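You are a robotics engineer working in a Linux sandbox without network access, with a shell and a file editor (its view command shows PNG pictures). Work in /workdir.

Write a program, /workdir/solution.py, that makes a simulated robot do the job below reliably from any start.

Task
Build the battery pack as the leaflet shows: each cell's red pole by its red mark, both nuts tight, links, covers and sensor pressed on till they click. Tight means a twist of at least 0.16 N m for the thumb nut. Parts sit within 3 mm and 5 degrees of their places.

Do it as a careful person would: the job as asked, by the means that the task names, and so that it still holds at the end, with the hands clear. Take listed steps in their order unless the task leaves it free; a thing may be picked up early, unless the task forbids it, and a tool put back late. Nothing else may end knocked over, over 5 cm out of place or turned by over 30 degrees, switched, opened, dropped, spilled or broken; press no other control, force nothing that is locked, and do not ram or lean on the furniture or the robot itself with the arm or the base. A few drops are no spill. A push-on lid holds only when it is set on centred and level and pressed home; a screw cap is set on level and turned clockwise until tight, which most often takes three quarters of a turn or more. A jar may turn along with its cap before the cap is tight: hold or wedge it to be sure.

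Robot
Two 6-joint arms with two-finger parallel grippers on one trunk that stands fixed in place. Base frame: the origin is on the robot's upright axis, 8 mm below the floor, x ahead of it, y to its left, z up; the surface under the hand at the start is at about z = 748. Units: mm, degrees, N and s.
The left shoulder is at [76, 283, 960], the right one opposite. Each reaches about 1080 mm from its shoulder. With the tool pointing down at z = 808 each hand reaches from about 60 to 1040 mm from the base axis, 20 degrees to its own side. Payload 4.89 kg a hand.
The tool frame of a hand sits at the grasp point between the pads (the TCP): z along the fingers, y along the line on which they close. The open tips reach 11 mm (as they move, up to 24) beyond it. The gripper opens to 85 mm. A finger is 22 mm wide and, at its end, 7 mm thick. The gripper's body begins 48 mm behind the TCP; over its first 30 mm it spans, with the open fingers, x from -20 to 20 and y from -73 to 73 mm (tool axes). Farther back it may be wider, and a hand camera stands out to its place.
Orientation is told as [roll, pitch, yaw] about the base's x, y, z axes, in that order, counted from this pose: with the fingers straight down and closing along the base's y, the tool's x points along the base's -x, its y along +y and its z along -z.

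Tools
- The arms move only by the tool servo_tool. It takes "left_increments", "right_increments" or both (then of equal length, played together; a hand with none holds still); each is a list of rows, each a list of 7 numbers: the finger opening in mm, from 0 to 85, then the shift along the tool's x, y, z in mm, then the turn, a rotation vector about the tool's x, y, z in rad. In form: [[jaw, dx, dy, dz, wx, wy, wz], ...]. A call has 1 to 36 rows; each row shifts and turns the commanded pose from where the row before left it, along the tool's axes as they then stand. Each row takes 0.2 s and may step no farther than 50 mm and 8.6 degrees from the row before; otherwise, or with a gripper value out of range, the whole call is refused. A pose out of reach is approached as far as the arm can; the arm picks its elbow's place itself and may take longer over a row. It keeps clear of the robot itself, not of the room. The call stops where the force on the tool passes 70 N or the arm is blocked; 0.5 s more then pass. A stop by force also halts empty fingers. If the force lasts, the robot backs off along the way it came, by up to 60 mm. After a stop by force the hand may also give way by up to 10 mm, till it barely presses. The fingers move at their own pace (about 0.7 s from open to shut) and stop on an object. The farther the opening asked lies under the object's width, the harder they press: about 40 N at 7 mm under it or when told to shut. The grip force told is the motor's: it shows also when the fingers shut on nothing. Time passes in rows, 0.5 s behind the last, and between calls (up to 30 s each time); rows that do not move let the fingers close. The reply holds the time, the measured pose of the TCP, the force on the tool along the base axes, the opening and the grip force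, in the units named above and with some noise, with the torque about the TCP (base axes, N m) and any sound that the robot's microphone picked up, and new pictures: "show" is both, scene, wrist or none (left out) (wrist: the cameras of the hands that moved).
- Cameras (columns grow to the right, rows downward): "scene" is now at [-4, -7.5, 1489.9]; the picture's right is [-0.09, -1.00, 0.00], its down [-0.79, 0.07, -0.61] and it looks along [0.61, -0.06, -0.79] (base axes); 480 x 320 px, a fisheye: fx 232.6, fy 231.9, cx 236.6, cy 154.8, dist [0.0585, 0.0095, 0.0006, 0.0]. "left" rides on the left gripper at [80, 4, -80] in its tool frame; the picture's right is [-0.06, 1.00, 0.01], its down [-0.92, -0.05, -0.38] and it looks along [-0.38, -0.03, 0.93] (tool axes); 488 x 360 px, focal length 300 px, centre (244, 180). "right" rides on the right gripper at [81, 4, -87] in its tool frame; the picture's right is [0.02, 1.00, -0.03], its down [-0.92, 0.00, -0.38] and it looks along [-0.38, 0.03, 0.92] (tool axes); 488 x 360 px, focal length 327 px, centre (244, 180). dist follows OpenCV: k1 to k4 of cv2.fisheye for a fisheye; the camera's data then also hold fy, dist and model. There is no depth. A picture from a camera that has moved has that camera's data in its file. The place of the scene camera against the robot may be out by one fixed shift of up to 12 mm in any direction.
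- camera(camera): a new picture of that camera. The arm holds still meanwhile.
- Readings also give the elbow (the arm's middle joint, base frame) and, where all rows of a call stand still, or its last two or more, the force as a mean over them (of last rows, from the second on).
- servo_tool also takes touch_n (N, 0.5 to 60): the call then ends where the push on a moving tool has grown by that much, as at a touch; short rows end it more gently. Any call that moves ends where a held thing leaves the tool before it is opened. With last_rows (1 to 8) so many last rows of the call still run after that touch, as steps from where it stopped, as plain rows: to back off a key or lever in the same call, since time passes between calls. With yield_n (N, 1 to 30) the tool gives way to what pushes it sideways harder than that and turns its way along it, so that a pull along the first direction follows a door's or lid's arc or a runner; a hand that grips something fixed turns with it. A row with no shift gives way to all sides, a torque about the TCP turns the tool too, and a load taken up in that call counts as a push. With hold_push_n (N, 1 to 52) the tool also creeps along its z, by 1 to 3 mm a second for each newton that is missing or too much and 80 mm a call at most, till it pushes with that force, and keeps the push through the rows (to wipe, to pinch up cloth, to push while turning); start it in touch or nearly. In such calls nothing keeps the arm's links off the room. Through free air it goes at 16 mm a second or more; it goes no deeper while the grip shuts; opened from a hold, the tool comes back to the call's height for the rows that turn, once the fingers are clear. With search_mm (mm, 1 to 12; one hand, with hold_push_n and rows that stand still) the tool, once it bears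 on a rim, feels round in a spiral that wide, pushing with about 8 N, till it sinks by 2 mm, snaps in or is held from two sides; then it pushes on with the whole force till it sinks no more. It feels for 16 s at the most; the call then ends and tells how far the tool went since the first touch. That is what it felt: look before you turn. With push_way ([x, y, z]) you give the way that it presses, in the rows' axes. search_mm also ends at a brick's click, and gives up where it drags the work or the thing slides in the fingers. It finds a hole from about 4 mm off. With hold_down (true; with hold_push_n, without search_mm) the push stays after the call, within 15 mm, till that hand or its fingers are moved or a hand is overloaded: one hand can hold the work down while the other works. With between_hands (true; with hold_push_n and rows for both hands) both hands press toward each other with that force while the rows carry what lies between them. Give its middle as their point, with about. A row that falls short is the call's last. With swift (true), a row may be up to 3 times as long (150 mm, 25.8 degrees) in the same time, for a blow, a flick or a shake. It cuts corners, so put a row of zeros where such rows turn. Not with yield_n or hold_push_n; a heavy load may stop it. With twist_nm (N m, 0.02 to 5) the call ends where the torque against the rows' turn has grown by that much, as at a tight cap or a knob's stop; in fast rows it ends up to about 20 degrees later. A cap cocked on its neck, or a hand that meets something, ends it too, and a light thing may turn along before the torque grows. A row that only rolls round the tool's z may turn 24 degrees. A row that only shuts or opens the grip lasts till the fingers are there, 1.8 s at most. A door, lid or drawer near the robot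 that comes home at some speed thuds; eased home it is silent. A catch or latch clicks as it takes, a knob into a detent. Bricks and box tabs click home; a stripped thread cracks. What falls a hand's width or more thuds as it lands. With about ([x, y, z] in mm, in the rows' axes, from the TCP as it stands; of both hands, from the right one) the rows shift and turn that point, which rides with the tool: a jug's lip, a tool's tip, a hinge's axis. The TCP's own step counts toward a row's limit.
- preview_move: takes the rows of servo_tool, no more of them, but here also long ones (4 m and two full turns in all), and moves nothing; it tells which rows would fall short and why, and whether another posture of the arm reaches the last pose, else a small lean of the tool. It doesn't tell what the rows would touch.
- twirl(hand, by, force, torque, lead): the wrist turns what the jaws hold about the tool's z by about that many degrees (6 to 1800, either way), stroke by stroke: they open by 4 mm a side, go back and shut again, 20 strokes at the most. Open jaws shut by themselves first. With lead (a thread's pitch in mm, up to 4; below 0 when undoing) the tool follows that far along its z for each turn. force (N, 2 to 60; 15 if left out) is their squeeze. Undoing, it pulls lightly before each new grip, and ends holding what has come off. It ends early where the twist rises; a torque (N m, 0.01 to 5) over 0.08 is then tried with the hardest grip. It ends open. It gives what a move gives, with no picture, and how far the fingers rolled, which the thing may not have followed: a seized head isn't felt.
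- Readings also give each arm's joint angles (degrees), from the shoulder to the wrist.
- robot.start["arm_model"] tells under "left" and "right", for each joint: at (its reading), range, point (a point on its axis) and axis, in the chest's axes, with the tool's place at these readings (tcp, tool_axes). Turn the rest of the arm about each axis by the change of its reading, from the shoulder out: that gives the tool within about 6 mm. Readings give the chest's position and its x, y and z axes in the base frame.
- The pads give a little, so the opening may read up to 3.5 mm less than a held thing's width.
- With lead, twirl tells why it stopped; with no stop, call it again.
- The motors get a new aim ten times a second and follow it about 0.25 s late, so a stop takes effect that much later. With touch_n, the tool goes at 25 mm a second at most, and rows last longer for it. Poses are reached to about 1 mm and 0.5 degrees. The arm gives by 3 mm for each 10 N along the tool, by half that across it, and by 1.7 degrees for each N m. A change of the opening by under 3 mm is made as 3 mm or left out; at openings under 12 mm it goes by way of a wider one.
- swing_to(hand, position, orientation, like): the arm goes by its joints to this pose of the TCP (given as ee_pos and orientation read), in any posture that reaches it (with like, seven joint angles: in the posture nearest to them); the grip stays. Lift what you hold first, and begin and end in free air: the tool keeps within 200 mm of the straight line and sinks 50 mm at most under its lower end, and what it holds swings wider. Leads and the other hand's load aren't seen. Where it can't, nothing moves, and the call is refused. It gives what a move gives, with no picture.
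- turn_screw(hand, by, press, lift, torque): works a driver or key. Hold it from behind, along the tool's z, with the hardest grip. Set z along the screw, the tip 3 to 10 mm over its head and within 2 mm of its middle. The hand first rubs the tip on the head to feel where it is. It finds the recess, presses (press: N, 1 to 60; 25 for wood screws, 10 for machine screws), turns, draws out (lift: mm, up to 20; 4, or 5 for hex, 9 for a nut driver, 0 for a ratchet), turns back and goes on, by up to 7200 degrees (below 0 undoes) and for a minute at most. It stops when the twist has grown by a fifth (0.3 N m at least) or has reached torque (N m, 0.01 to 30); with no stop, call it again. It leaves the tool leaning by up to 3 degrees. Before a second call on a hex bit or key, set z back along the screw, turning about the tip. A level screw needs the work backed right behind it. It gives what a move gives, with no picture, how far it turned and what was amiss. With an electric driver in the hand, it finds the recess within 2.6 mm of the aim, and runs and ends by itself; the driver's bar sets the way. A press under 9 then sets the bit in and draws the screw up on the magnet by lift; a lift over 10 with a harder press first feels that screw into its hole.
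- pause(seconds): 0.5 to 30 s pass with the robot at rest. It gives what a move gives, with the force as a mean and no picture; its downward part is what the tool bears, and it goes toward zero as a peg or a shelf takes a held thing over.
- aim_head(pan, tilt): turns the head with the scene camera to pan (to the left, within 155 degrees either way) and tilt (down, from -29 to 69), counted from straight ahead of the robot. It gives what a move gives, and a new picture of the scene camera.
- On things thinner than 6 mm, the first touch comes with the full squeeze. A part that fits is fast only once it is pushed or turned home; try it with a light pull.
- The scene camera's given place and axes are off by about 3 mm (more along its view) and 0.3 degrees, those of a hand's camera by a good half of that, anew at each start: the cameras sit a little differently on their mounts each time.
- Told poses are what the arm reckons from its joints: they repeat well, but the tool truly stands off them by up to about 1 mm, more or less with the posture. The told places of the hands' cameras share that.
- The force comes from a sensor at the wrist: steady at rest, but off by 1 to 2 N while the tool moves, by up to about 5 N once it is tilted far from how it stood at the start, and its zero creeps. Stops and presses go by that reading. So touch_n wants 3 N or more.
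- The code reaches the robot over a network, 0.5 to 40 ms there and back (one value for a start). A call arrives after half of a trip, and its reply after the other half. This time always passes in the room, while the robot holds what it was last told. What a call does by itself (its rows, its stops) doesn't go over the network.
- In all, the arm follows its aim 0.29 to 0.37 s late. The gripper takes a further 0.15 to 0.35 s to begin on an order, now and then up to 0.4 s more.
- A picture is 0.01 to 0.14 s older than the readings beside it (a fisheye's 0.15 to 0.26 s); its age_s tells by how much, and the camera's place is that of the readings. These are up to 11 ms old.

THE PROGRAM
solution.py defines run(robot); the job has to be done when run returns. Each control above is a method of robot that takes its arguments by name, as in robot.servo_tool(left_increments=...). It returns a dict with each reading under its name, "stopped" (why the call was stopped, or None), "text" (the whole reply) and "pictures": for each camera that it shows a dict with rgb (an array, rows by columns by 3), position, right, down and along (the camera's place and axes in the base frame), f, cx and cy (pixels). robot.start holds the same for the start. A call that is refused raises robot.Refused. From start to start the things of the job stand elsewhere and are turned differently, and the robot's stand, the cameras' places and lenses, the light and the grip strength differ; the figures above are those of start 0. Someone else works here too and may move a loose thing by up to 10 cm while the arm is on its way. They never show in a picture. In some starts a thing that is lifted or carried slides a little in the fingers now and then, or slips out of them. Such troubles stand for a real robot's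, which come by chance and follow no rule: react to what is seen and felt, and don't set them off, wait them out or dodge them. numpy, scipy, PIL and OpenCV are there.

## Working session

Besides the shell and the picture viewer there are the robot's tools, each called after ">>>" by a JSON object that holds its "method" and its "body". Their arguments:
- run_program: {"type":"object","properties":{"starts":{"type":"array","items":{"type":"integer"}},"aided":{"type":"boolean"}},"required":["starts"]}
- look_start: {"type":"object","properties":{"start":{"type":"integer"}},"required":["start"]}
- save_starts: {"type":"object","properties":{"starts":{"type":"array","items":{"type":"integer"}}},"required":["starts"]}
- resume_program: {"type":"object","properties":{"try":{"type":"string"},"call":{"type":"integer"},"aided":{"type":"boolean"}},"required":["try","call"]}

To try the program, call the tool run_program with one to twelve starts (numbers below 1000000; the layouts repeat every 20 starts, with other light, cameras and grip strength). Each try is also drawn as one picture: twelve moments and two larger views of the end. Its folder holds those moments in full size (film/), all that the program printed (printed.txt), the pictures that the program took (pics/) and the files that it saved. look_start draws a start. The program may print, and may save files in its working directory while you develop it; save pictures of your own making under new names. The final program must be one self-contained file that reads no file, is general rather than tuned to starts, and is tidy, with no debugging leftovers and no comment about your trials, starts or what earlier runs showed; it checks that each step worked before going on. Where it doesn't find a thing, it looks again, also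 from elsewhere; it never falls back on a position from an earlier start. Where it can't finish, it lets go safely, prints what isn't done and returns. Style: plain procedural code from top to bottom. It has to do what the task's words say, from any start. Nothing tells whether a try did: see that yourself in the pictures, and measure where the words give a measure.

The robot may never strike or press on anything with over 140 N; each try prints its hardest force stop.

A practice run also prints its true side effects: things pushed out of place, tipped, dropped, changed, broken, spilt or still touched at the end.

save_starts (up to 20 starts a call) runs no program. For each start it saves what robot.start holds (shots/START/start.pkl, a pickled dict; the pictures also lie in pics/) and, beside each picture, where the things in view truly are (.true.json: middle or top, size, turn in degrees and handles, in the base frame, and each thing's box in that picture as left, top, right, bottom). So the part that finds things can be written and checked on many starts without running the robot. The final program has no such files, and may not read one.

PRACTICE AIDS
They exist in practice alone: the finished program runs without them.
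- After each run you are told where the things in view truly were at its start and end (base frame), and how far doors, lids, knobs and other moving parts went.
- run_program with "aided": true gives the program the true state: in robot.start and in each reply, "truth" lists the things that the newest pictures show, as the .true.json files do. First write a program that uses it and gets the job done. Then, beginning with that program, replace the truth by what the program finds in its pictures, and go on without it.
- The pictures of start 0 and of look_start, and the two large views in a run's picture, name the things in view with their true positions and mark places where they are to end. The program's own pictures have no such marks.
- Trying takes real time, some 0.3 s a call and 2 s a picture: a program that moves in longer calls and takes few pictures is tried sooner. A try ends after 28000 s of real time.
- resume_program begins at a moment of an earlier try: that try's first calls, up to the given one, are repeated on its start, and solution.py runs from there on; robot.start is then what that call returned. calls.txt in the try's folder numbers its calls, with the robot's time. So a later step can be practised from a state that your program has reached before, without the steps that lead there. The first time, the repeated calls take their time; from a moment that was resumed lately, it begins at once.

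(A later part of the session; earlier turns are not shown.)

```bash
cd /workdir && cat src/70_plan.py src/80_handle.py src/85_search.py src/90_main.py
```

```text
# ---------------------------------------------------------------- choosing how to grip

ROUND = ("nut", "sensor", "red cover", "black cover")
FITTED_ASLANT = ("barrier", "link", "red cover", "black cover")
GRIP_FLOOR = {"barrier": 44, "cell": 49, "frame": 0.9, "nut": 4, "link": 4, "sensor": 17.5, "red cover": 6, "black cover": 6}


def stands_upright(part):
    return part["pose"][2, 2] > 0.8


def resting_frame(part):
    """A frame under the part's middle with z along its most upright way, and the part's size along the frame's axes."""
    kind, axes = part["kind"], part["pose"][:3, :3]
    size = np.ptp(np.array(SHAPES[kind]["blocks"][0], float), axis=0) * STATE["scale"]
    if kind in ROUND and abs(axes[2, 2]) < 0.8:
        across = unit(np.cross(axes[:, 2], UP))
        axes = np.c_[across, np.cross(axes[:, 2], across), axes[:, 2]]
    up = int(np.argmax(np.abs(axes[2])))
    along = 0 if up == 2 else 2
    x, z = axes[:, along], axes[:, up] * np.sign(axes[2, up])
    frame = shift(*(centre_of(part) - z * size[up] / 2))
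    frame[:3, :3] = np.c_[x, np.cross(z, x), z]
    return frame, size[[along, 3 - up - along, up]]


def grips_at(frame, lean, width, along, floor):
    """The two tool poses that lean toward the frame's x, with the pads' lowest corner at a given place."""
    pose = frame @ shift(along, 0, floor) @ spin(y=lean) @ shift(-11, 0, tip_reach(width))
    return [{"pose": pose @ spin(z=flip) @ DOWNWARD, "width": width, "lean": lean} for flip in (0, 180)]


def plain_grips(part, leans, any_way=False):
    """Grips from above that close the way the part is fitted, or any way that the jaws span."""
    frame, size = resting_frame(part)
    floor = GRIP_FLOOR[part["kind"]] * STATE["scale"] if stands_upright(part) else max(1.0, size[2] - 22)
    if part["kind"] in ROUND and abs(part["pose"][2, 2]) > 0.8:
        yaws = range(0, 360, 15)
    elif any_way and part["kind"] not in ROUND:
        yaws = (0, 90, 180, 270)
    else:
        yaws = (90, 270) if part["kind"] == "barrier" else (0, 180)
    grips = []
    for yaw in yaws:
        for lean in [lean for lean in leans if lean or yaw < 180]:
            slope, high, width = np.tan(np.radians(lean + 0.01)), (size[2] - floor) / 2, size[int(yaw % 180 == 0)]
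            along = (min(high / slope, 22 * np.hypot(1, slope) - high * slope) - high * slope) / 2
            grips += grips_at(frame @ spin(z=yaw), lean, width, along, floor) * int(width < 70)
    return grips


def righting_grips(part):
    """Slanted grips on a lying part that leave the fingers clear of the table after a quarter turn."""
    frame, size = resting_frame(part)
    if part["pose"][2, 2] < -0.8:
        turns = [(yaw, size[[1, 0, 2]]) for yaw in (range(0, 360, 30) if part["kind"] in ROUND else (90, 270))]
    else:
        turns = [(0, size)]
    grips = []
    for yaw, (length, width, height) in turns:
        for lean in (34, 39, 45, 51, 56):
            along = max(22 * np.cos(np.radians(lean)) + 1.2 - length / 2, length / 2 - 14)
            for grip in grips_at(frame @ spin(z=yaw), lean, width, along, max(1.0, height / 2 - 12)):
                grips.append(dict(grip, frame=frame @ spin(z=yaw) @ spin(y=90)))
    return grips


def bother(hand, point):
    """What speaks against using this hand at a place: a change of hands, or reaching far across."""
    beyond = (STATE["middle"] - point[1]) * np.sign(STATE[hand]["arm"]["base"][1])
    return 6 * (hand != STATE["working"]) + 0.06 * max(0, beyond)


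def rated(part, grips):
    """The grips for each hand with what speaks against them, the best first."""
    options = []
    for hand in HANDS:
        extra = bother(hand, centre_of(part))
        for width in {grip["width"] for grip in grips}:
            same = [grip for grip in grips if grip["width"] == width]
            poses = np.array([grip["pose"] for grip in same])
            gaps = (16, 8)
            costs = np.array([strain(hand, poses, width + gap, [part], 7) + (16 - gap) for gap in gaps])
            above = strain(hand, poses @ shift(z=-45), width + gaps[0], [part], 10)
            options += [dict(grip, hand=hand, opening=width + gaps[cost.argmin()], cost=cost.min() + more + extra)
                        for grip, cost, more in zip(same, costs.T, above)]
    return sorted(options, key=lambda grip: grip["cost"])


def with_goal(part, grip, goals, extra=0.0):
    """The grip with the best of these poses to bring the part to."""
    poses = np.array(goals) @ inverse(part["pose"]) @ grip["pose"]
    costs = strain(grip["hand"], poses, grip["width"] + 5, [part], 3) + extra
    costs += strain(grip["hand"], raised(poses, 60), grip["width"], [part], 10)
    costs += [0.02 * abs(posture(grip["hand"], pose)["roll"]) for pose in poses]
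    return dict(grip, goal=goals[costs.argmin()], cost=grip["cost"] + costs.min())


def plan_fitting(part, seat):
    """The best grip with which a part can go straight into its seat."""
    kind, plans = part["kind"], [{"cost": np.inf}]
    if stands_upright(part):
        choices = [plain_grips(part, [lean]) for lean in ((0,) if kind in ("nut", "sensor") else (0, 10, 20, 30))]
    else:
        choices = [righting_grips(part)] * int(kind in FITTED_ASLANT and part["pose"][2, 2] > -0.8)
    for grips in choices:
        for grip in rated(part, grips)[:8]:
            turns = (0, 180) if kind in ("barrier", "link") else (0,)
            if kind in ROUND:
                squared = 90 - heading((inverse(part["pose"]) @ grip["pose"])[:, 1])
                turns = squared + np.arange(0, 360, 180 if kind == "sensor" else 30)
            goals = [seat @ spin(z=turn) for turn in turns]
            if kind == "barrier":
                goals += [goal @ shift(*2 * middle_of(kind)) @ spin(y=180) for goal in goals]
            plans.append(with_goal(part, grip, goals, grip["lean"]))
        if min(plan["cost"] for plan in plans) < 40:
            break
    return min(plans, key=lambda plan: plan["cost"])


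def free_spots(part, count):
    """Open places on the table, well within reach and near the part and the case, with what speaks against each."""
    points = level_grid((400, STATE["middle"] - 480), (820, STATE["middle"] + 480), 20, STATE["table"] + 15).reshape(-1, 3)
    points = points[[cv2.pointPolygonTest(STATE["bench"], tuple(point[:2]), True) > -10 for point in points]]
    room = free_distance(points, [part]) - np.ptp(corners_of(part["kind"]), axis=0)[:2].max() / 2
    costs = 0.5 * np.maximum(0, 80 - room) + IMPOSSIBLE * (room < 20)
    costs += 0.02 * sum(np.linalg.norm(points - centre_of(thing), axis=1) for thing in (part, STATE["case"]))
    spots = []
    for index in np.argsort(costs):
        if len(spots) < count and all(np.linalg.norm(points[index] - spot) > 70 for spot, _ in spots):
            spots.append((points[index], costs[index]))
    return spots


def table_goals(part, frame, spots, step):
    """Poses of the part on these spots with the frame's z upright, and what speaks against each."""
    rest = on_table(part["kind"], inverse(frame) @ part["pose"])
    goals = [turned_copies([rest], middle_of(part["kind"]), spot, step) for spot, _ in spots]
    return np.concatenate(goals), np.repeat([cost for _, cost in spots], 360 // step)


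def plan_righting(part):
    """The best way to stand a lying part up on the table, or the sensor in its holder."""
    spots, plans = free_spots(part, 6), []
    holder = [known for known in STATE["parts"] if known["kind"] == "holder" and part["kind"] == "sensor"]
    for grip in rated(part, righting_grips(part))[:8]:
        if holder and part["pose"][2, 2] > -0.8:
            goals, costs = [holder[0]["pose"] @ shift(z=11.4 * STATE["scale"]) @ spin(z=yaw) for yaw in range(0, 360, 15)], 0
            grip["base"] = holder[0]
        else:
            goals, costs = table_goals(part, grip["frame"], spots, 30)
        poses = np.array(goals) @ inverse(part["pose"]) @ grip["pose"]
        costs = costs + strain(grip["hand"], poses, grip["width"] + 10, [part, *holder], 12)
        costs += strain(grip["hand"], poses @ shift(z=-50), grip["width"] + 10, [part], 12)
        costs += [0.03 * apart(pose, grip["pose"])[1] for pose in poses]
        plans.append(dict(grip, goal=goals[costs.argmin()], cost=grip["cost"] + costs.min()))
    return min(plans, key=lambda plan: plan["cost"])


def plan_shifting(part):
    """The best way to move a part, as it lies, to where it is easy to get at."""
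    goals, costs = table_goals(part, resting_frame(part)[0], free_spots(part, 3), 45)
    real = part["pose"]
    for index, goal in enumerate(goals):
        part["pose"] = goal
        costs[index] += rated(part, plain_grips(part, (0,)) if stands_upright(part) else righting_grips(part))[0]["cost"]
    part["pose"] = real
    grips = rated(part, plain_grips(part, (0, 10, 20, 30), any_way=True))
    grips = sorted((dict(grip, cost=grip["cost"] + grip["lean"]) for grip in grips), key=lambda grip: grip["cost"])
    return min((with_goal(part, grip, goals, costs) for grip in grips[:8]), key=lambda plan: plan["cost"])


def make_plan(part, base, seat):
    """The next thing to do with a part: fit it, stand it up, or first move it to a better place."""
    plan = dict(plan_fitting(part, base["pose"] @ seat), base=base)
    for planner, allowed in ((plan_righting, part["kind"] != "barrier" and not stands_upright(part)),
                             (plan_shifting, part["kind"] != "barrier" or not stands_upright(part))):
        if allowed and plan["cost"] > 160:
            other = planner(part)
            plan = other if other["cost"] + 120 < plan["cost"] else plan
    if plan["cost"] >= IMPOSSIBLE:
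        raise Trouble(f"no hand gets at the {part['kind']}")
    return plan


# ---------------------------------------------------------------- taking and putting

SEEN = 0.3
NUT_TORQUE = 0.3
ENTRY = {"barrier": 35, "cell": 74, "frame": 16.4, "nut": 7, "link": 10.3, "sensor": 7, "red cover": 10.3, "black cover": 10.3}


def go(hand, goal, pace=20.0, **options):
    """A straight move that ends at rest."""
    return play({hand: straight(STATE[hand]["aim"], goal, pace) + [goal] * 2}, **options)


def go_exactly(hand, goal):
    """Steers by the measured pose till the hand is as near as its steps allow."""
    side = STATE[hand]
    for _ in range(4):
        if go(hand, goal, 6)["stopped"]:
            raise Trouble(f"the {hand} hand met something")
        if np.linalg.norm((side["pose"] - goal)[:2, 3]) < 0.45 and apart(side["pose"], goal)[1] < 0.4:
            break
        trim_aim(hand)


def stay(hand, rows=2, **options):
    return play({hand: [STATE[hand]["aim"]] * rows}, **options)


def set_jaws(hand, opening):
    STATE[hand]["jaw"] = float(np.clip(opening, 0, 85))
    stay(hand)


def look_at(point, distance, ways):
    """Pictures of a point, by the hand that is better placed for it."""
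    views = []
    for hand in sorted(HANDS, key=lambda hand: bother(hand, point)):
        if len(views) < min(2, len(ways)):
            take_turn(hand)
            views += look_round(hand, point, distance, ways)
    if not views:
        raise Trouble("no camera gets a view of the place")
    return views


def inspect(part):
    """Looks closely at a loose part; tells whether it is there."""
    kind, pose, middle = part["kind"], part["pose"], centre_of(part)
    way = heading(pose[:, 0 if abs(pose[2, 2]) > 0.5 else 2])
    if "key" in SHAPES[kind]:
        views = look_at(middle, 190, [(way + 45, 30), (way + 135, 30)])
        pose, on_edge = fit_edges(kind, pose, views, (3, 3, 3, 3, 3, 5), all_but(part), reaches=(9, 5, 3, 2))
    else:
        views = look_at(middle, 170, [(way, 45), (way + 180, 45)])
        pose, on_edge, lead = how_it_lies(kind, middle, views, all_but(part))
        if on_edge > SEEN and lead < 0.2:
            views += look_at(middle, 170, [(way + 90, 45), (way + 270, 45)])
            pose, on_edge, lead = how_it_lies(kind, middle, views, all_but(part))
    if on_edge > SEEN:
        part["pose"] = pose
    return on_edge > SEEN


def check_grip(hand):
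    side = STATE[hand]
    if not -4.5 < side["opening"] - side["width"] < 2.5 or side["opening"] < 0.5:
        raise Trouble(f"the fingers stand {side['opening']:.1f} mm apart, which does not fit the {side['load']['kind']}")


def pick(part, plan):
    hand, kind = plan["hand"], part["kind"]
    side, grip = STATE[hand], inverse(part["pose"]) @ plan["pose"]
    depth = tip_reach(plan["width"]) - apply(inverse(grip), corners_of(kind))[:, 2].min()
    take_turn(hand)
    side["jaw"] = plan["opening"]
    travel(hand, plan["pose"] @ shift(z=-depth - 20), show="wrist")
    pose, on_edge = fit_edges(kind, part["pose"], [side["view"]], (0.7, 0.7, 0.1, 0, 0, 0.5), all_but(part), reaches=(5, 3, 2))
    if on_edge < SEEN:
        raise Trouble(f"the {kind} is not where it was")
    part["pose"] = pose
    go(hand, pose @ grip, 4, touch_n=5)
    if apart(side["pose"], pose @ grip)[0] > 3.5:
        raise Trouble(f"the fingers met something on their way to the {kind}")
    set_jaws(hand, 0)
    miss = change_of(inverse(side["pose"]) @ pose @ grip)
    side.update(load=part, hold=stepped(miss * (1, 0, 1, 0, 1, 0)) @ inverse(grip), width=plan["width"])
    check_grip(hand)
    go(hand, raised(side["aim"], 30), 8)
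    check_grip(hand)


def measure_hold(hand, doubt):
    """Finds in the newest picture how the part sits between the fingers."""
    side = STATE[hand]
    part = side["load"]
    check_grip(hand)
    across, pose = side["pose"][:3, 1], side["pose"] @ side["hold"]
    pads = shift(*apply(side["pose"], (0, 0, 15))) @ spin(z=heading(across) - 90) @ DOWNWARD
    fits = [fit_edges(part["kind"], raised(pose, -slide), [side["view"]], doubt, axes=pads, reaches=(8, 4, 2.5, 2))
            for slide in np.arange(0, 4 * doubt[2], 4)]
    part["pose"], on_edge = fits[np.argmax([fit[1] - 0.02 * index for index, fit in enumerate(fits)])]
    side["hold"] = inverse(side["pose"]) @ part["pose"]


def measure_pack(views):
    """Finds where the pack stands now, by its top frame once that is on."""
    fitted = [part for part in STATE["parts"] if part.get("fitted")]
    guide = next((part for part in fitted if part["kind"] == "frame"), STATE["case"])
    pose, on_edge = fit_edges(guide["kind"], guide["pose"], views, (1, 1, 0.3, 0, 0, 0.5), all_but(guide), reaches=(7, 4, 2))
    if on_edge > SEEN:
        change = pose @ inverse(guide["pose"])
        for part in fitted:
            part["pose"] = change @ part["pose"]
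    return on_edge > SEEN


def measure_base(hand, base):
    """Finds in the newest picture where the thing stands that is to take the part."""
    views = [STATE[hand]["view"]]
    if base["kind"] == "holder":
        base["pose"] = fit_edges("holder", base["pose"], views, (0.7, 0.7, 0.3, 0, 0, 0.5), all_but(base), reaches=(4, 2))[0]
    elif not measure_pack(views):
        raise Trouble("the case is not where it was")


def gap_left(hand, goal):
    """How far the held part is above its goal."""
    return (STATE[hand]["pose"] @ STATE[hand]["hold"])[2, 3] - goal[2, 3]


def insert(hand, base, seat):
    """Lowers the held part into its seat on the base."""
    side = STATE[hand]
    kind = side["load"]["kind"]
    entry, goal = ENTRY[kind] * STATE["scale"], base["pose"] @ seat
    hovers = [raised(goal, max(entry, 15) + 20) @ shift(y=aside) @ inverse(side["hold"])
              for aside in ((-75, 75) if kind == "frame" else (0,))]
    travel(hand, hovers[np.argmin(strain(hand, hovers, side["width"]))], show="wrist")
    measure_hold(hand, (0.3, 0.5, 4, 0.1, 0.5, 0.3))
    measure_base(hand, base)
    goal, enough = base["pose"] @ seat, entry + 2 if kind == "nut" else 0.55 * entry
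    for attempt in range(4):
        home = goal @ inverse(side["hold"])
        go_exactly(hand, raised(home, entry + 5))
        go(hand, raised(home, -5), 1.5, touch_n=4)
        check_grip(hand)
        if gap_left(hand, goal) > enough and attempt:
            stay(hand, 4, hold_push_n=10, search_mm=1 + attempt, push_way=(-side["aim"][2, :3]).tolist())
            go(hand, raised(side["pose"], -gap_left(hand, goal) - 5), 1.5, touch_n=6)
        if gap_left(hand, goal) < enough:
            return
        stay(hand, show="wrist")
        if abs(gap_left(hand, goal) - entry) < 6:
            side["hold"] = inverse(side["pose"]) @ raised(side["pose"] @ side["hold"], entry + 0.4 - gap_left(hand, goal))
        measure_hold(hand, (1, 0.5, 0.1, 0.1, 0.3, 0.3))
    raise Trouble(f"the {kind} does not go into its seat")


def set_down(hand, goal):
    """Lowers the held part onto the table."""
    side = STATE[hand]
    travel(hand, raised(goal, 30) @ inverse(side["hold"]), show="wrist")
    measure_hold(hand, (0.5, 0.5, 2, 0.1, 2, 0.3))
    home = goal @ inverse(side["hold"])
    if not go(hand, raised(home, 7), 4, touch_n=4)["stopped"]:
        go(hand, raised(home, -5), 1, touch_n=3)


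def let_go(hand):
    side = STATE[hand]
    side["load"]["pose"] = side["pose"] @ side["hold"]
    set_jaws(hand, side["width"] + 8)
    side["load"] = None
    go(hand, side["aim"] @ shift(z=-55), 12, show="wrist")


def bear_down(hand, forces):
    """Presses down harder and harder; tells whether something clicked."""
    for force in forces:
        reply = go(hand, raised(STATE[hand]["pose"], -4 - 0.55 * force), 1.2, touch_n=force)
        if "click" in reply["text"]:
            return True
    return False


def press_home(part):
    """Presses on the part with the shut fingers; tells whether it clicked."""
    top = apply(part["pose"], 2 * middle_of(part["kind"]))
    frame = moved_to(STATE["case"]["pose"], top + tip_reach(0) * UP)
    poses = [frame @ spin(z=yaw) @ DOWNWARD for yaw in range(0, 360, 180 if part["kind"] == "link" else 90)]
    costs = np.array([strain(hand, poses, 0, [part], 3) + bother(hand, top)
                      + [0.02 * apart(pose, STATE[hand]["aim"])[1] for pose in poses] for hand in HANDS])
    hand, pose = HANDS[costs.min(1).argmin()], poses[costs.min(0).argmin()]
    take_turn(hand)
    STATE[hand]["jaw"] = 0
    travel(hand, raised(pose, 25))
    go(hand, raised(pose, -3), 1.5, touch_n=4)
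    clicked = bear_down(hand, (20, 36, 54))
    go(hand, raised(pose, 50), 12)
    STATE[hand]["jaw"] = 60
    stay(hand, show="wrist")
    return clicked


def tighten(hand, seat):
    """Runs the nut, which sits on the tip of its stud, down and turns it tight."""
    side, stops = STATE[hand], 0
    lowest = (seat @ inverse(side["hold"]))[2, 3]
    for _ in range(7):
        reply = note(STATE["robot"].twirl(hand=hand, by=900, force=15, torque=NUT_TORQUE, lead=1))
        side["aim"], side["jaw"] = side["pose"], side["opening"]
        stops = stops + 1 if "twist" in (reply["stopped"] or "") else 0
        if stops == 2:
            return True
        go(hand, raised(side["aim"], max(-3, lowest - side["aim"][2, 3])), 2, touch_n=5)
    return False


# ---------------------------------------------------------------- looking again

def find_again(part):
    """Looks for a part that is not where it was, in ever wider circles."""
    kind, middle = part["kind"], moved_to(np.eye(4), centre_of(part))[:3, 3]
    middle[2] = STATE["table"] + 20
    STATE["parts"] = all_but(part)
    try:
        for reach in (180, 330):
            views = look_at(middle, 200 + reach, [(azimuth, 25) for azimuth in range(45, 360, 90)])
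            for found in new_parts(kind, views, middle - reach, middle + reach, fallen=True)[:3]:
                part["pose"] = found["pose"]
                if found["score"] > 0.5 and inspect(part):
                    return
    finally:
        STATE["parts"].append(part)
    raise Trouble(f"the {kind} is not to be seen")


# ---------------------------------------------------------------- the job

def leaflet_steps():
    """The parts in the leaflet's order, each with the thing that takes it and its seat there."""
    steps = [("barrier", "case", (x, 0, RIB), 0) for x in (-PITCH, 0, PITCH)]
    steps += [("cell", "case", (BAYS[bay], 0, FLOOR), 180 * (bay % 2)) for bay in (0, 2, 1, 3)]
    steps += [("frame", "case", (0, 0, DECK), 0)]
    steps += [("nut", "case", (x, 0, LID), 0) for x in (-STUD, STUD)]
    steps += [(kind, "frame", (x, y, LID - DECK), 0) for kind, x, y in (
        ("link", -PITCH, ROW), ("link", PITCH, ROW), ("link", 0, -ROW),
        ("sensor", 0, ROW), ("red cover", BAYS[3], -ROW), ("black cover", BAYS[0], -ROW))]
    return [{"kind": kind, "base": base, "seat": shift(*np.multiply(place, STATE["scale"])) @ spin(z=yaw), "done": False}
            for kind, base, place, yaw in steps]


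def advance(step):
    """Takes a part one move nearer to its seat."""
    kind = step["kind"]
    base = next(part for part in STATE["parts"] if part["kind"] == step["base"])
    part = min((part for part in STATE["parts"] if part["kind"] == kind and not part.get("fitted")),
               key=lambda part: np.linalg.norm(centre_of(part) - centre_of(base)))
    if not inspect(part):
        find_again(part)
    plan = make_plan(part, base, step["seat"])
    hand = plan["hand"]
    seat = inverse(plan["base"]["pose"]) @ plan["goal"] if "base" in plan else None
    pick(part, plan)
    if seat is None:
        set_down(hand, plan["goal"])
    else:
        insert(hand, plan["base"], seat)
    if plan.get("base") is not base:
        return let_go(hand)
    fast = tighten(hand, base["pose"] @ seat) if kind == "nut" else step["base"] == "case" or bear_down(hand, (12, 24))
    let_go(hand)
    part["pose"] = base["pose"] @ step["seat"]
    fast = fast or press_home(part)
    fit_edges(kind, part["pose"], [STATE[STATE["working"]]["view"]], (0.5, 0.5, 3, 0.5, 0.5, 0.5), all_but(part))
    print(kind, fast, end="; ")
    part["fitted"] = step["done"] = True


def free_hands():
    """After some trouble: puts down what a hand still holds, and gets clear."""
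    for hand in HANDS:
        side, part = STATE[hand], STATE[hand]["load"]
        if part and side["opening"] > max(0.5, side["width"] - 4.5):
            go(hand, raised(side["aim"], 40), 4)
            pose = side["pose"] @ side["hold"]
            goal = on_table(part["kind"], moved_to(pose, 0))
            set_down(hand, shift(*free_spots(part, 1)[0][0][:2]) @ goal)
            let_go(hand)
        elif part:
            part["pose"] = side["pose"] @ side["hold"]
            part["pose"][2, 3] = STATE["table"]
            side["load"] = None
            go(hand, raised(side["aim"], 60), 12)


def build():
    for step in STATE["steps"]:
        for _ in range(7):
            if not step["done"]:
                try:
                    advance(step)
                except Trouble as trouble:
                    print(f"{step['kind']}: {trouble}")
                    free_hands()
        if not step["done"]:
            raise Trouble("giving up")


def run(robot):
    begin(robot)
    take_stock()
    for hand in HANDS[::-1]:
        calibrate(hand)
    STATE["steps"] = leaflet_steps()
    build()
    park(STATE["working"])
```

```bash
cd /workdir && cat harness.py build.py exp4.py exp5.py lg.sh fits.py
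```

```text
# ================= development harness =================
import pickle,zlib,base64,sys,traceback
np.set_printoptions(precision=2,suppress=True,linewidth=200)
LOG=open('log.txt','w');CALLS=[0];FITS=[];VIEWS={};TRUTH=[]
def log(*a): print(f'[{CALLS[0]}]',*a,file=LOG,flush=True)
def bare(v): return {k:v[k] for k in('hand','told','f','centre','tool','opening','n')}
class Spy:
    def __init__(s,r): s.r=r;s.start=r.start;s.Refused=r.Refused
    def __getattr__(s,name):
        def call(**k):
            r=getattr(s.r,name)(**k);CALLS[0]+=1
            who='>'.join(f.name for f in traceback.extract_stack()[-5:-1] if f.name not in('play','run','stay','go','wrapped'))
            h=k.get('hand') or [h for h in HANDS if h+'_increments' in k][0]
            extra=[l for l in r['text'].split('\n') if l.strip() and not l.startswith(('left_','right_','chest','head pan','time_s','truth','left joints','right joints','stopped in','stops so far','hardest press'))]
            log(who,h[0],len(k.get(h+'_increments',[])),{a:b for a,b in k.items() if 'incre' not in a and a!='hand'} or '',f"t={r.get('time_s')}",r.get(h+'_ee_pos'),'F',r.get(h+'_ft_force'),'T',r.get(h+'_wrist_torque'),'w',r.get(h+'_grip_width'),r.get(h+'_grip_force'),'STOP:'+str(r['stopped'])[:90] if r.get('stopped') else '',' / '.join(extra)[:400])
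            if r.get('truth'):TRUTH.append((CALLS[0],[{a:t[a] for a in('name','centre','yaw','tilt','foot_top_z') if a in t} for t in r['truth']]))
            return r
        return call
_make_view=make_view
def make_view(hand,p):
    v=_make_view(hand,p);v['n']=CALLS[0];VIEWS[(CALLS[0],hand)]=dict(bare(v),png=cv2.imencode('.png',v['rgb'])[1]);return v
_fit_edges=fit_edges
def fit_edges(kind,pose,views,doubt,others=(),axes=None,**k):
    p,q=_fit_edges(kind,pose,views,doubt,others,axes,**k);who=sys._getframe(1).f_code.co_name
    if who not in('new_parts','how_it_lies','measure_hold'):
        A=shift(*apply(pose,middle_of(kind))) if axes is None else axes;d=inverse(A)@p@inverse(pose)@A
        log('  fit',who,kind,'on_edge %.2f'%q,'moved',d[:3,3],turn_of(d),'at',p[:3,3],'yaw %.1f tilt %.1f'%(heading(p[:,0]),angle_between(p[:3,2],UP)))
        FITS.append(dict(n=CALLS[0],who=who,kind=kind,before=pose,pose=p,q=q,views=[(v['n'],v['hand']) for v in views],others=[{'kind':o['kind'],'pose':o['pose']} for o in others]))
    return p,q
_mh=measure_hold
def measure_hold(hand,*a):
    S=STATE[hand];b=S['pose']@S['hold'];r=_mh(hand,*a);p=S['pose']@S['hold'];A=S['pose']@shift(z=15);k=S['load']['kind'];q=_fit_edges(k,p,[S['view']],[.01]*6,reaches=(2,))[1]
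    log('  fit hold',k,'on_edge %.2f'%q,'moved',change_of(inverse(A)@p@inverse(b)@A),'at',p[:3,3])
    FITS.append(dict(n=CALLS[0],who='hold',kind=k,before=b,pose=p,q=q,views=[(S['view']['n'],hand)],others=[]));return r
_how=how_it_lies
def how_it_lies(kind,middle,views,others):
    p,q,l=_how(kind,middle,views,others);log('  lies',kind,'on_edge %.2f lead %.2f'%(q,l),'at',p[:3,3],'z axis',p[:3,2])
    FITS.append(dict(n=CALLS[0],who='lies',kind=kind,before=shift(*middle),pose=p,q=q,views=[(v['n'],v['hand']) for v in views],others=[{'kind':o['kind'],'pose':o['pose']} for o in others]));return p,q,l
_plan=make_plan
def make_plan(part,base,seat):
    p=_plan(part,base,seat);log('  plan',part['kind'],p['hand'],'lean',p['lean'],'cost %.0f'%p['cost'],p.get('base',{}).get('kind','table'),p['goal'][:3,3]);return p
def packed():
    S={k:v for k,v in STATE.items() if k!='robot'}
    for h in HANDS:S[h]={k:v for k,v in S[h].items() if k!='view'}
    for k in('tall','low'):S[k]=np.round(S[k].data*2).astype(np.int16)
    return zlib.compress(pickle.dumps(S))
def snapshot(tag=''):
    open(f'state{CALLS[0]}.bin','wb').write(packed());log('=== snapshot',tag)
def restore(robot,blob,n):
    S=pickle.loads(zlib.decompress(base64.b64decode(blob)));STATE.update(S,robot=robot);CALLS[0]=n
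    for k in('tall','low'):STATE[k]=cKDTree(S[k]/2)
    note(robot.start)
def finish():
    pickle.dump((VIEWS,FITS,TRUTH,packed()),open('data.pkl','wb'))
import sys,glob,base64
# build.py [exp.py [try call]]
s=''.join(open(f).read() for f in sorted(glob.glob('/workdir/src/*.py')))
if len(sys.argv)>1:
    r='None' if len(sys.argv)<4 else repr((base64.b64encode(open(f'/workdir/runs/{sys.argv[2]}/state{sys.argv[3]}.bin','rb').read()).decode(),int(sys.argv[3])))
    s+=open('/workdir/harness.py').read()+f'RESUME={r}\n'+open(sys.argv[1]).read()
else: s=s.rstrip()+'\n'
compile(s,'solution.py','exec');open('/workdir/solution.py','w').write(s)
def run(robot):
    robot=Spy(robot)
    try:
        restore(robot,*RESUME);step=[s for s in STATE['steps'] if not s['done']][0];fr=[p for p in STATE['parts'] if p['kind']=='frame'][0]
        part=min((p for p in STATE['parts'] if p['kind']=='link'),key=lambda p:np.linalg.norm(centre_of(p)-centre_of(fr)))
        inspect(part);plan=make_plan(part,fr,step['seat']);h=plan['hand'];S=STATE[h];seat=inverse(fr['pose'])@plan['goal'];pick(part,plan)
        note0=note;texts=set()
        def note1(r):
            texts.update(k for k in r);return note0(r)
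        globals()['note']=note1
        insert(h,fr,seat);goal=fr['pose']@seat;snapshot('in')
        for n,d in((16,-1),(16,1),(24,1),(30,-1)):
            o=[]
            for i in range(n):r=go(h,raised(S['aim'],d));o.append('%.1f/%.0f'%(gap_left(h,goal),S['force'][2])+'!'*bool(r['stopped']))
            print(' '.join(o))
        print(sorted(t for t in texts if not t.startswith('left')))
    except Trouble as e: print(e)
    finally: finish()
_run=run;_advance=advance
def advance(step):
    snapshot(step['kind']);return _advance(step)
_print=print
def print(*a,**k):
    if 'file' not in k:log('PRINT',*a);a=(f'[{CALLS[0]}]',*[str(x)[:150] for x in a])
    _print(*a,**k)
def run(robot):
    robot=Spy(robot)
    try:
        if RESUME:restore(robot,*RESUME);build();park(STATE['working'])
        else:_run(robot)
    except Trouble as e: print(e)
    finally: finish()
#!/bin/bash
# lg.sh try from [to] : log lines of these calls, shortened
awk -v a=$2 -v b=${3:-99999} '{n=substr($1,2,length($1)-2)+0; if(n>=a&&n<=b)print}' /workdir/runs/$1/log.txt | sed -e "s/{'show': 'wrist'}/P/; s/, 'show': 'wrist'//; s/ t=[0-9.]*//; s/STOP:stopped in row \([0-9]*\) ([a-z]* hand): the force on the tool changed.*/TOUCH \1/; s/  */ /g; s/, /,/g" | cut -c1-${W:-230}
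"fits.py try [call numbers or kinds...] : overlay sheets of the logged fits"
from dev import *
import zlib
def loadrun(r):
    V,F,T,S=pickle.load(open(f'/workdir/runs/{r}/data.pkl','rb'));S=pickle.loads(zlib.decompress(S));STATE.clear();STATE.update(S)
    for k in('tall','low'):STATE[k]=cKDTree(S[k]/2)
    for v in V.values():v['rgb']=cv2.imdecode(v.pop('png'),1)
    return V,F,T
if __name__=='__main__':
    V,F,T=loadrun(sys.argv[1]);ims=[];L=[];a=sys.argv[2:];n=300
    if a and a[0].startswith('n='):n=int(a.pop(0)[2:])
    for f in F:
        if str(f['n']) in a or f['kind'] in a or f['who'] in a or f"{f['n']}:{f['kind'][:3]}" in a:
            for k in f['views'][-4:]:
                v=V[k];r=np.linalg.norm(np.ptp(corners_of(f['kind']),axis=0))*.5+6
                ims.append(crop(v,centre_of(f),r,n,min(2,230/np.percentile(v['rgb'],97)),f));L.append(f"{k[0]} {f['who']} {f['q']:.2f}")
    save(ims,min(len(ims),1500//n),labels=L)
```

```bash
cd /workdir && python build.py exp4.py 022_start14 203 && ls runs/022_start14/*.bin | tr '\n' ' '
```

```text
runs/022_start14/state107.bin runs/022_start14/state119.bin runs/022_start14/state134.bin runs/022_start14/state149.bin runs/022_start14/state170.bin runs/022_start14/state189.bin runs/022_start14/state203.bin runs/022_start14/state226.bin runs/022_start14/state248.bin runs/022_start14/state274.bin runs/022_start14/state292.bin runs/022_start14/state315.bin runs/022_start14/state341.bin runs/022_start14/state38.bin runs/022_start14/state52.bin runs/022_start14/state64.bin runs/022_start14/state78.bin runs/022_start14/state92.bin 
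```

>>> {"method": "resume_program", "body": {"try": "022_start14", "call": 203, "aided": true}}

```text
start 14: the program ran to its end; ended at 1188 s after 98 calls; force stops 0; side effects: pk link0 is still touched; picture: runs/023_start14/film.png
truly, at the start (base frame, mm): prismatic cell middle [489.0, -64.0, 790.0], turned -49.0 degrees; prismatic cell middle [560.0, 42.0, 790.0], turned 173.0 degrees; prismatic cell middle [538.0, 197.0, 790.0], turned 110.0 degrees; prismatic cell middle [471.0, 242.0, 790.0], turned -161.0 degrees; heat barrier middle [766.0, 172.0, 780.0], turned -97.0 degrees; heat barrier middle [761.0, 131.0, 780.0], turned -97.0 degrees; heat barrier middle [756.0, 89.0, 780.0], turned -97.0 degrees; top frame middle [515.0, -360.0, 759.0], turned -135.0 degrees; thumb nut middle [747.0, -303.0, 754.0], turned 98.0 degrees; thumb nut middle [712.0, -393.0, 754.0], turned -108.0 degrees; cell link middle [686.0, -187.0, 755.0], turned -115.0 degrees; cell link middle [652.0, -420.0, 753.0], turned -115.0 degrees; cell link middle [572.0, -565.0, 753.0], turned -176.0 degrees; pole cover middle [672.0, -483.0, 754.0], turned -90.0 degrees; pole cover middle [654.0, -559.0, 754.0], turned 77.0 degrees; temperature sensor middle [705.0, -248.0, 752.0], turned -125.0 degrees
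truly, at the end (base frame, mm): prismatic cell middle [628.0, -90.0, 796.0], turned -97.0 degrees; prismatic cell middle [621.0, -149.0, 799.0], turned -97.0 degrees; prismatic cell middle [625.0, -120.0, 797.0], turned 83.0 degrees; prismatic cell middle [617.0, -179.0, 800.0], turned 83.0 degrees; heat barrier middle [619.0, -165.0, 792.0], turned -97.0 degrees; heat barrier middle [623.0, -135.0, 791.0], turned -97.0 degrees; heat barrier middle [626.0, -106.0, 789.0], turned -97.0 degrees; top frame middle [623.0, -133.0, 829.0], turned -97.0 degrees; thumb nut middle [632.0, -58.0, 835.0], turned -60.0 degrees; cell link middle [641.0, -105.0, 838.0], turned -97.0 degrees; pack case middle [623.0, -135.0, 794.0], turned -97.0 degrees; leaflet middle [923.0, -207.0, 888.0], turned -94.0 degrees; water bottle middle [892.0, 215.0, 843.0], turned -131.0 degrees
-0.3/0 -0.3/2 -0.3/5 -0.3/8 -0.3/9 -0.3/12 -0.3/14 -0.3/15 -0.3/18 -0.3/20 -0.3/22 -0.3/24 -0.3/26 -0.3/29 -0.4/31 -0.4/33
-0.4/30 -0.4/28 -0.3/26 -0.3/24 -0.3/22 -0.5/20 -0.5/17 -0.5/16 -0.5/13 -0.5/11 -0.5/8 -0.5/6 -0.5/5 -0.5/2 -0.5/0 -0.5/-2
-0.5/-6 -0.2/-8 1.4/-8 1.7/-9 3.2/-9 3.6/-9 5.0/-9 6.4/-9 6.8/-9 8.0/-8 9.7/-9 10.0/-9 10.7/-8 12.0/-8 12.4/-9 14.2/-8 15.0/-9 16.3/-8 16.7/-8 18.3/-9 19.1/-8 20.4/-8 20.9/-8 22.1/-9
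20.8/-8 20.3/-8 19.1/-8 18.6/-8 16.9/-8 16.3/-8 15.1/-8 13.8/-8 13.2/-8 12.7/-8 11.1/-8 10.3/-8 9.5/-8 8.9/-5 8.4/-4 7.6/-4 7.3/-2 7.1/-0 6.3/1 5.9/3 5.7/3 5.0/5 4.8/6 4.1/6 4.0/8 3.5/10 2.8/11 2.6/12 2.6/14 2.6/17
['chest axes', 'chest position', 'head pan, tilt', 'heard', 'pictures', "right joints allow a turn about the tool's z of", 'right_ee_pos', 'right_elbow', 'right_ft_force', 'right_grip_force', 'right_grip_width', 'right_joint angles', 'right_mean force', 'right_orientation', 'right_wrist_torque', 'stopped', 'stopped in row 13 (right hand)', 'text', 'time_s', 'truth']
```

```bash
cd /workdir && grep -n -i "heard\|click" runs/*/log.txt | cut -c1-330 | head -20; W=330 ./lg.sh 023_start14 210 218
```

```text
runs/022_start14/log.txt:313:[216] advance>bear_down r 9 {'touch_n': 12} t=1087.2 [641.2, -106.5, 855.1] F [0.9, 1.5, 0.7] T [-0.19, 0.11, 0.0] w 12.8 67.0 STOP:stopped in row 8 (right hand): the force on the tool changed by as much as was asked; the  heard: snap
runs/022_start14/log.txt:349:[244] press_home>bear_down r 12 {'touch_n': 20} t=1177.7 [633.1, -165.5, 867.4] F [0.6, 1.2, 1.4] T [-0.14, 0.12, 0.02] w 0.0 52.4 STOP:stopped in row 11 (right hand): the force on the tool changed by as much as was asked; the heard: snap
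runs/022_start14/log.txt:378:[264] advance>bear_down r 9 {'touch_n': 12} t=1248.5 [590.1, -129.3, 849.1] F [0.5, 1.7, 4.6] T [0.04, 0.48, -0.1] w 42.9 65.9 STOP:stopped in row 7 (right hand): the force on the tool changed by as much as was asked; the  heard: snap
runs/022_start14/log.txt:435:[306] advance>bear_down r 13 {'touch_n': 24} t=1383.4 [638.2, -135.0, 867.5] F [0.0, 0.6, -0.8] T [-0.2, 0.08, 0.02] w 10.9 66.5 STOP:stopped in row 12 (right hand): the force on the tool changed by as much as was asked; the heard: snap
runs/022_start14/log.txt:477:[339] press_home>bear_down r 22 {'touch_n': 54} t=1491.2 [606.8, -176.5, 869.7] F [-6.5, -1.7, 50.6] T [-0.14, 0.49, 0.03] w 0.0 57.2  heard: snap
runs/022_start14/log.txt:509:[362] press_home>bear_down r 22 {'touch_n': 54} t=1577.1 [619.0, -86.2, 870.1] F [0.6, 0.6, 6.6] T [-0.22, 0.09, 0.02] w 0.0 56.5 STOP:stopped in row 16 (right hand): the force on the tool passed its limit at 72 N (the readin heard: snap / stops so far: 1, the hardest at 72 N
runs/022_start2/log.txt:311:[213] advance>bear_down r 9 {'touch_n': 12} t=1125.5 [634.1, 25.2, 855.4] F [3.3, -1.8, 2.2] T [-0.11, 0.45, 0.16] w 46.1 59.6 STOP:stopped in row 7 (right hand): the force on the tool changed by as much as was asked; the  heard: snap
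runs/022_start2/log.txt:371:[253] advance>bear_down r 9 {'touch_n': 12} t=1283.3 [641.6, -38.0, 855.5] F [4.4, -3.0, 1.0] T [0.3, 0.39, 0.36] w 46.1 59.5 STOP:stopped in row 9 (right hand): the force on the tool changed by as much as was asked; the  heard: snap / stops so far: 1, the hardest at 72 N
runs/022_start2/log.txt:420:[288] advance>bear_down r 13 {'touch_n': 24} t=1412.3 [606.6, -10.3, 855.3] F [3.5, -2.2, 2.2] T [0.14, 0.37, 0.31] w 46.1 58.9 STOP:stopped in row 12 (right hand): the force on the tool changed by as much as was asked; the heard: snap / stops so far: 2, the hardest at 72 N
runs/023_start14/log.txt:17:[215] insert r 16 {'touch_n': 4} t=1085.9 [641.1, -106.8, 854.5] F [1.5, 2.6, -1.6] T [-0.07, 0.17, 0.01] w 12.8 66.6 STOP:stopped in row 13 (right hand): the force on the tool changed by as much as was asked; the heard: snap
[210] insert>travel r 36 P [641.3,-106.7,888.7] F [0.8,1.3,-0.5] T [-0.21,0.11,0.02] w 12.8 67.0 
[210] fit hold link on_edge 0.78 moved [-0.04 -0.41 0.7 -0. 0.08 -0.05] at [ 641.72 -106.62 860.69]
[210] fit measure_pack frame on_edge 0.87 moved [-0.05 -0.5 0.01] [ 0. 0. -0.06] at [ 622.98 -134.75 820.97] yaw -96.9 tilt 0.0
[211] insert>go_exactly r 6 [641.7,-106.9,870.2] F [1.0,1.1,0.0] T [-0.16,0.13,0.01] w 12.8 67.3 
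[212] insert>go_exactly r 3 [640.1,-107.1,869.2] F [1.0,1.4,-0.1] T [-0.2,0.13,0.01] w 12.8 67.2 
[213] insert>go_exactly r 3 [641.7,-106.7,869.4] F [0.9,1.4,-0.4] T [-0.22,0.13,0.02] w 12.8 66.6 
[214] insert>go_exactly r 3 [640.9,-107.6,870.2] F [0.9,1.1,0.0] T [-0.17,0.12,0.01] w 12.8 66.7 
[215] insert r 16 {'touch_n': 4} [641.1,-106.8,854.5] F [1.5,2.6,-1.6] T [-0.07,0.17,0.01] w 12.8 66.6 TOUCH 13
[215] === snapshot in
[216] <module> r 3 [641.1,-106.7,854.5] F [1.0,0.7,0.2] T [0.13,0.23,0.02] w 12.8 66.8 
[217] <module> r 3 [641.1,-106.7,854.5] F [0.8,0.3,2.5] T [0.13,0.23,0.02] w 12.8 66.4 
[218] <module> r 3 [641.2,-106.7,854.5] F [-0.2,-0.1,5.2] T [0.13,0.2,0.03] w 12.8 66.4 
```

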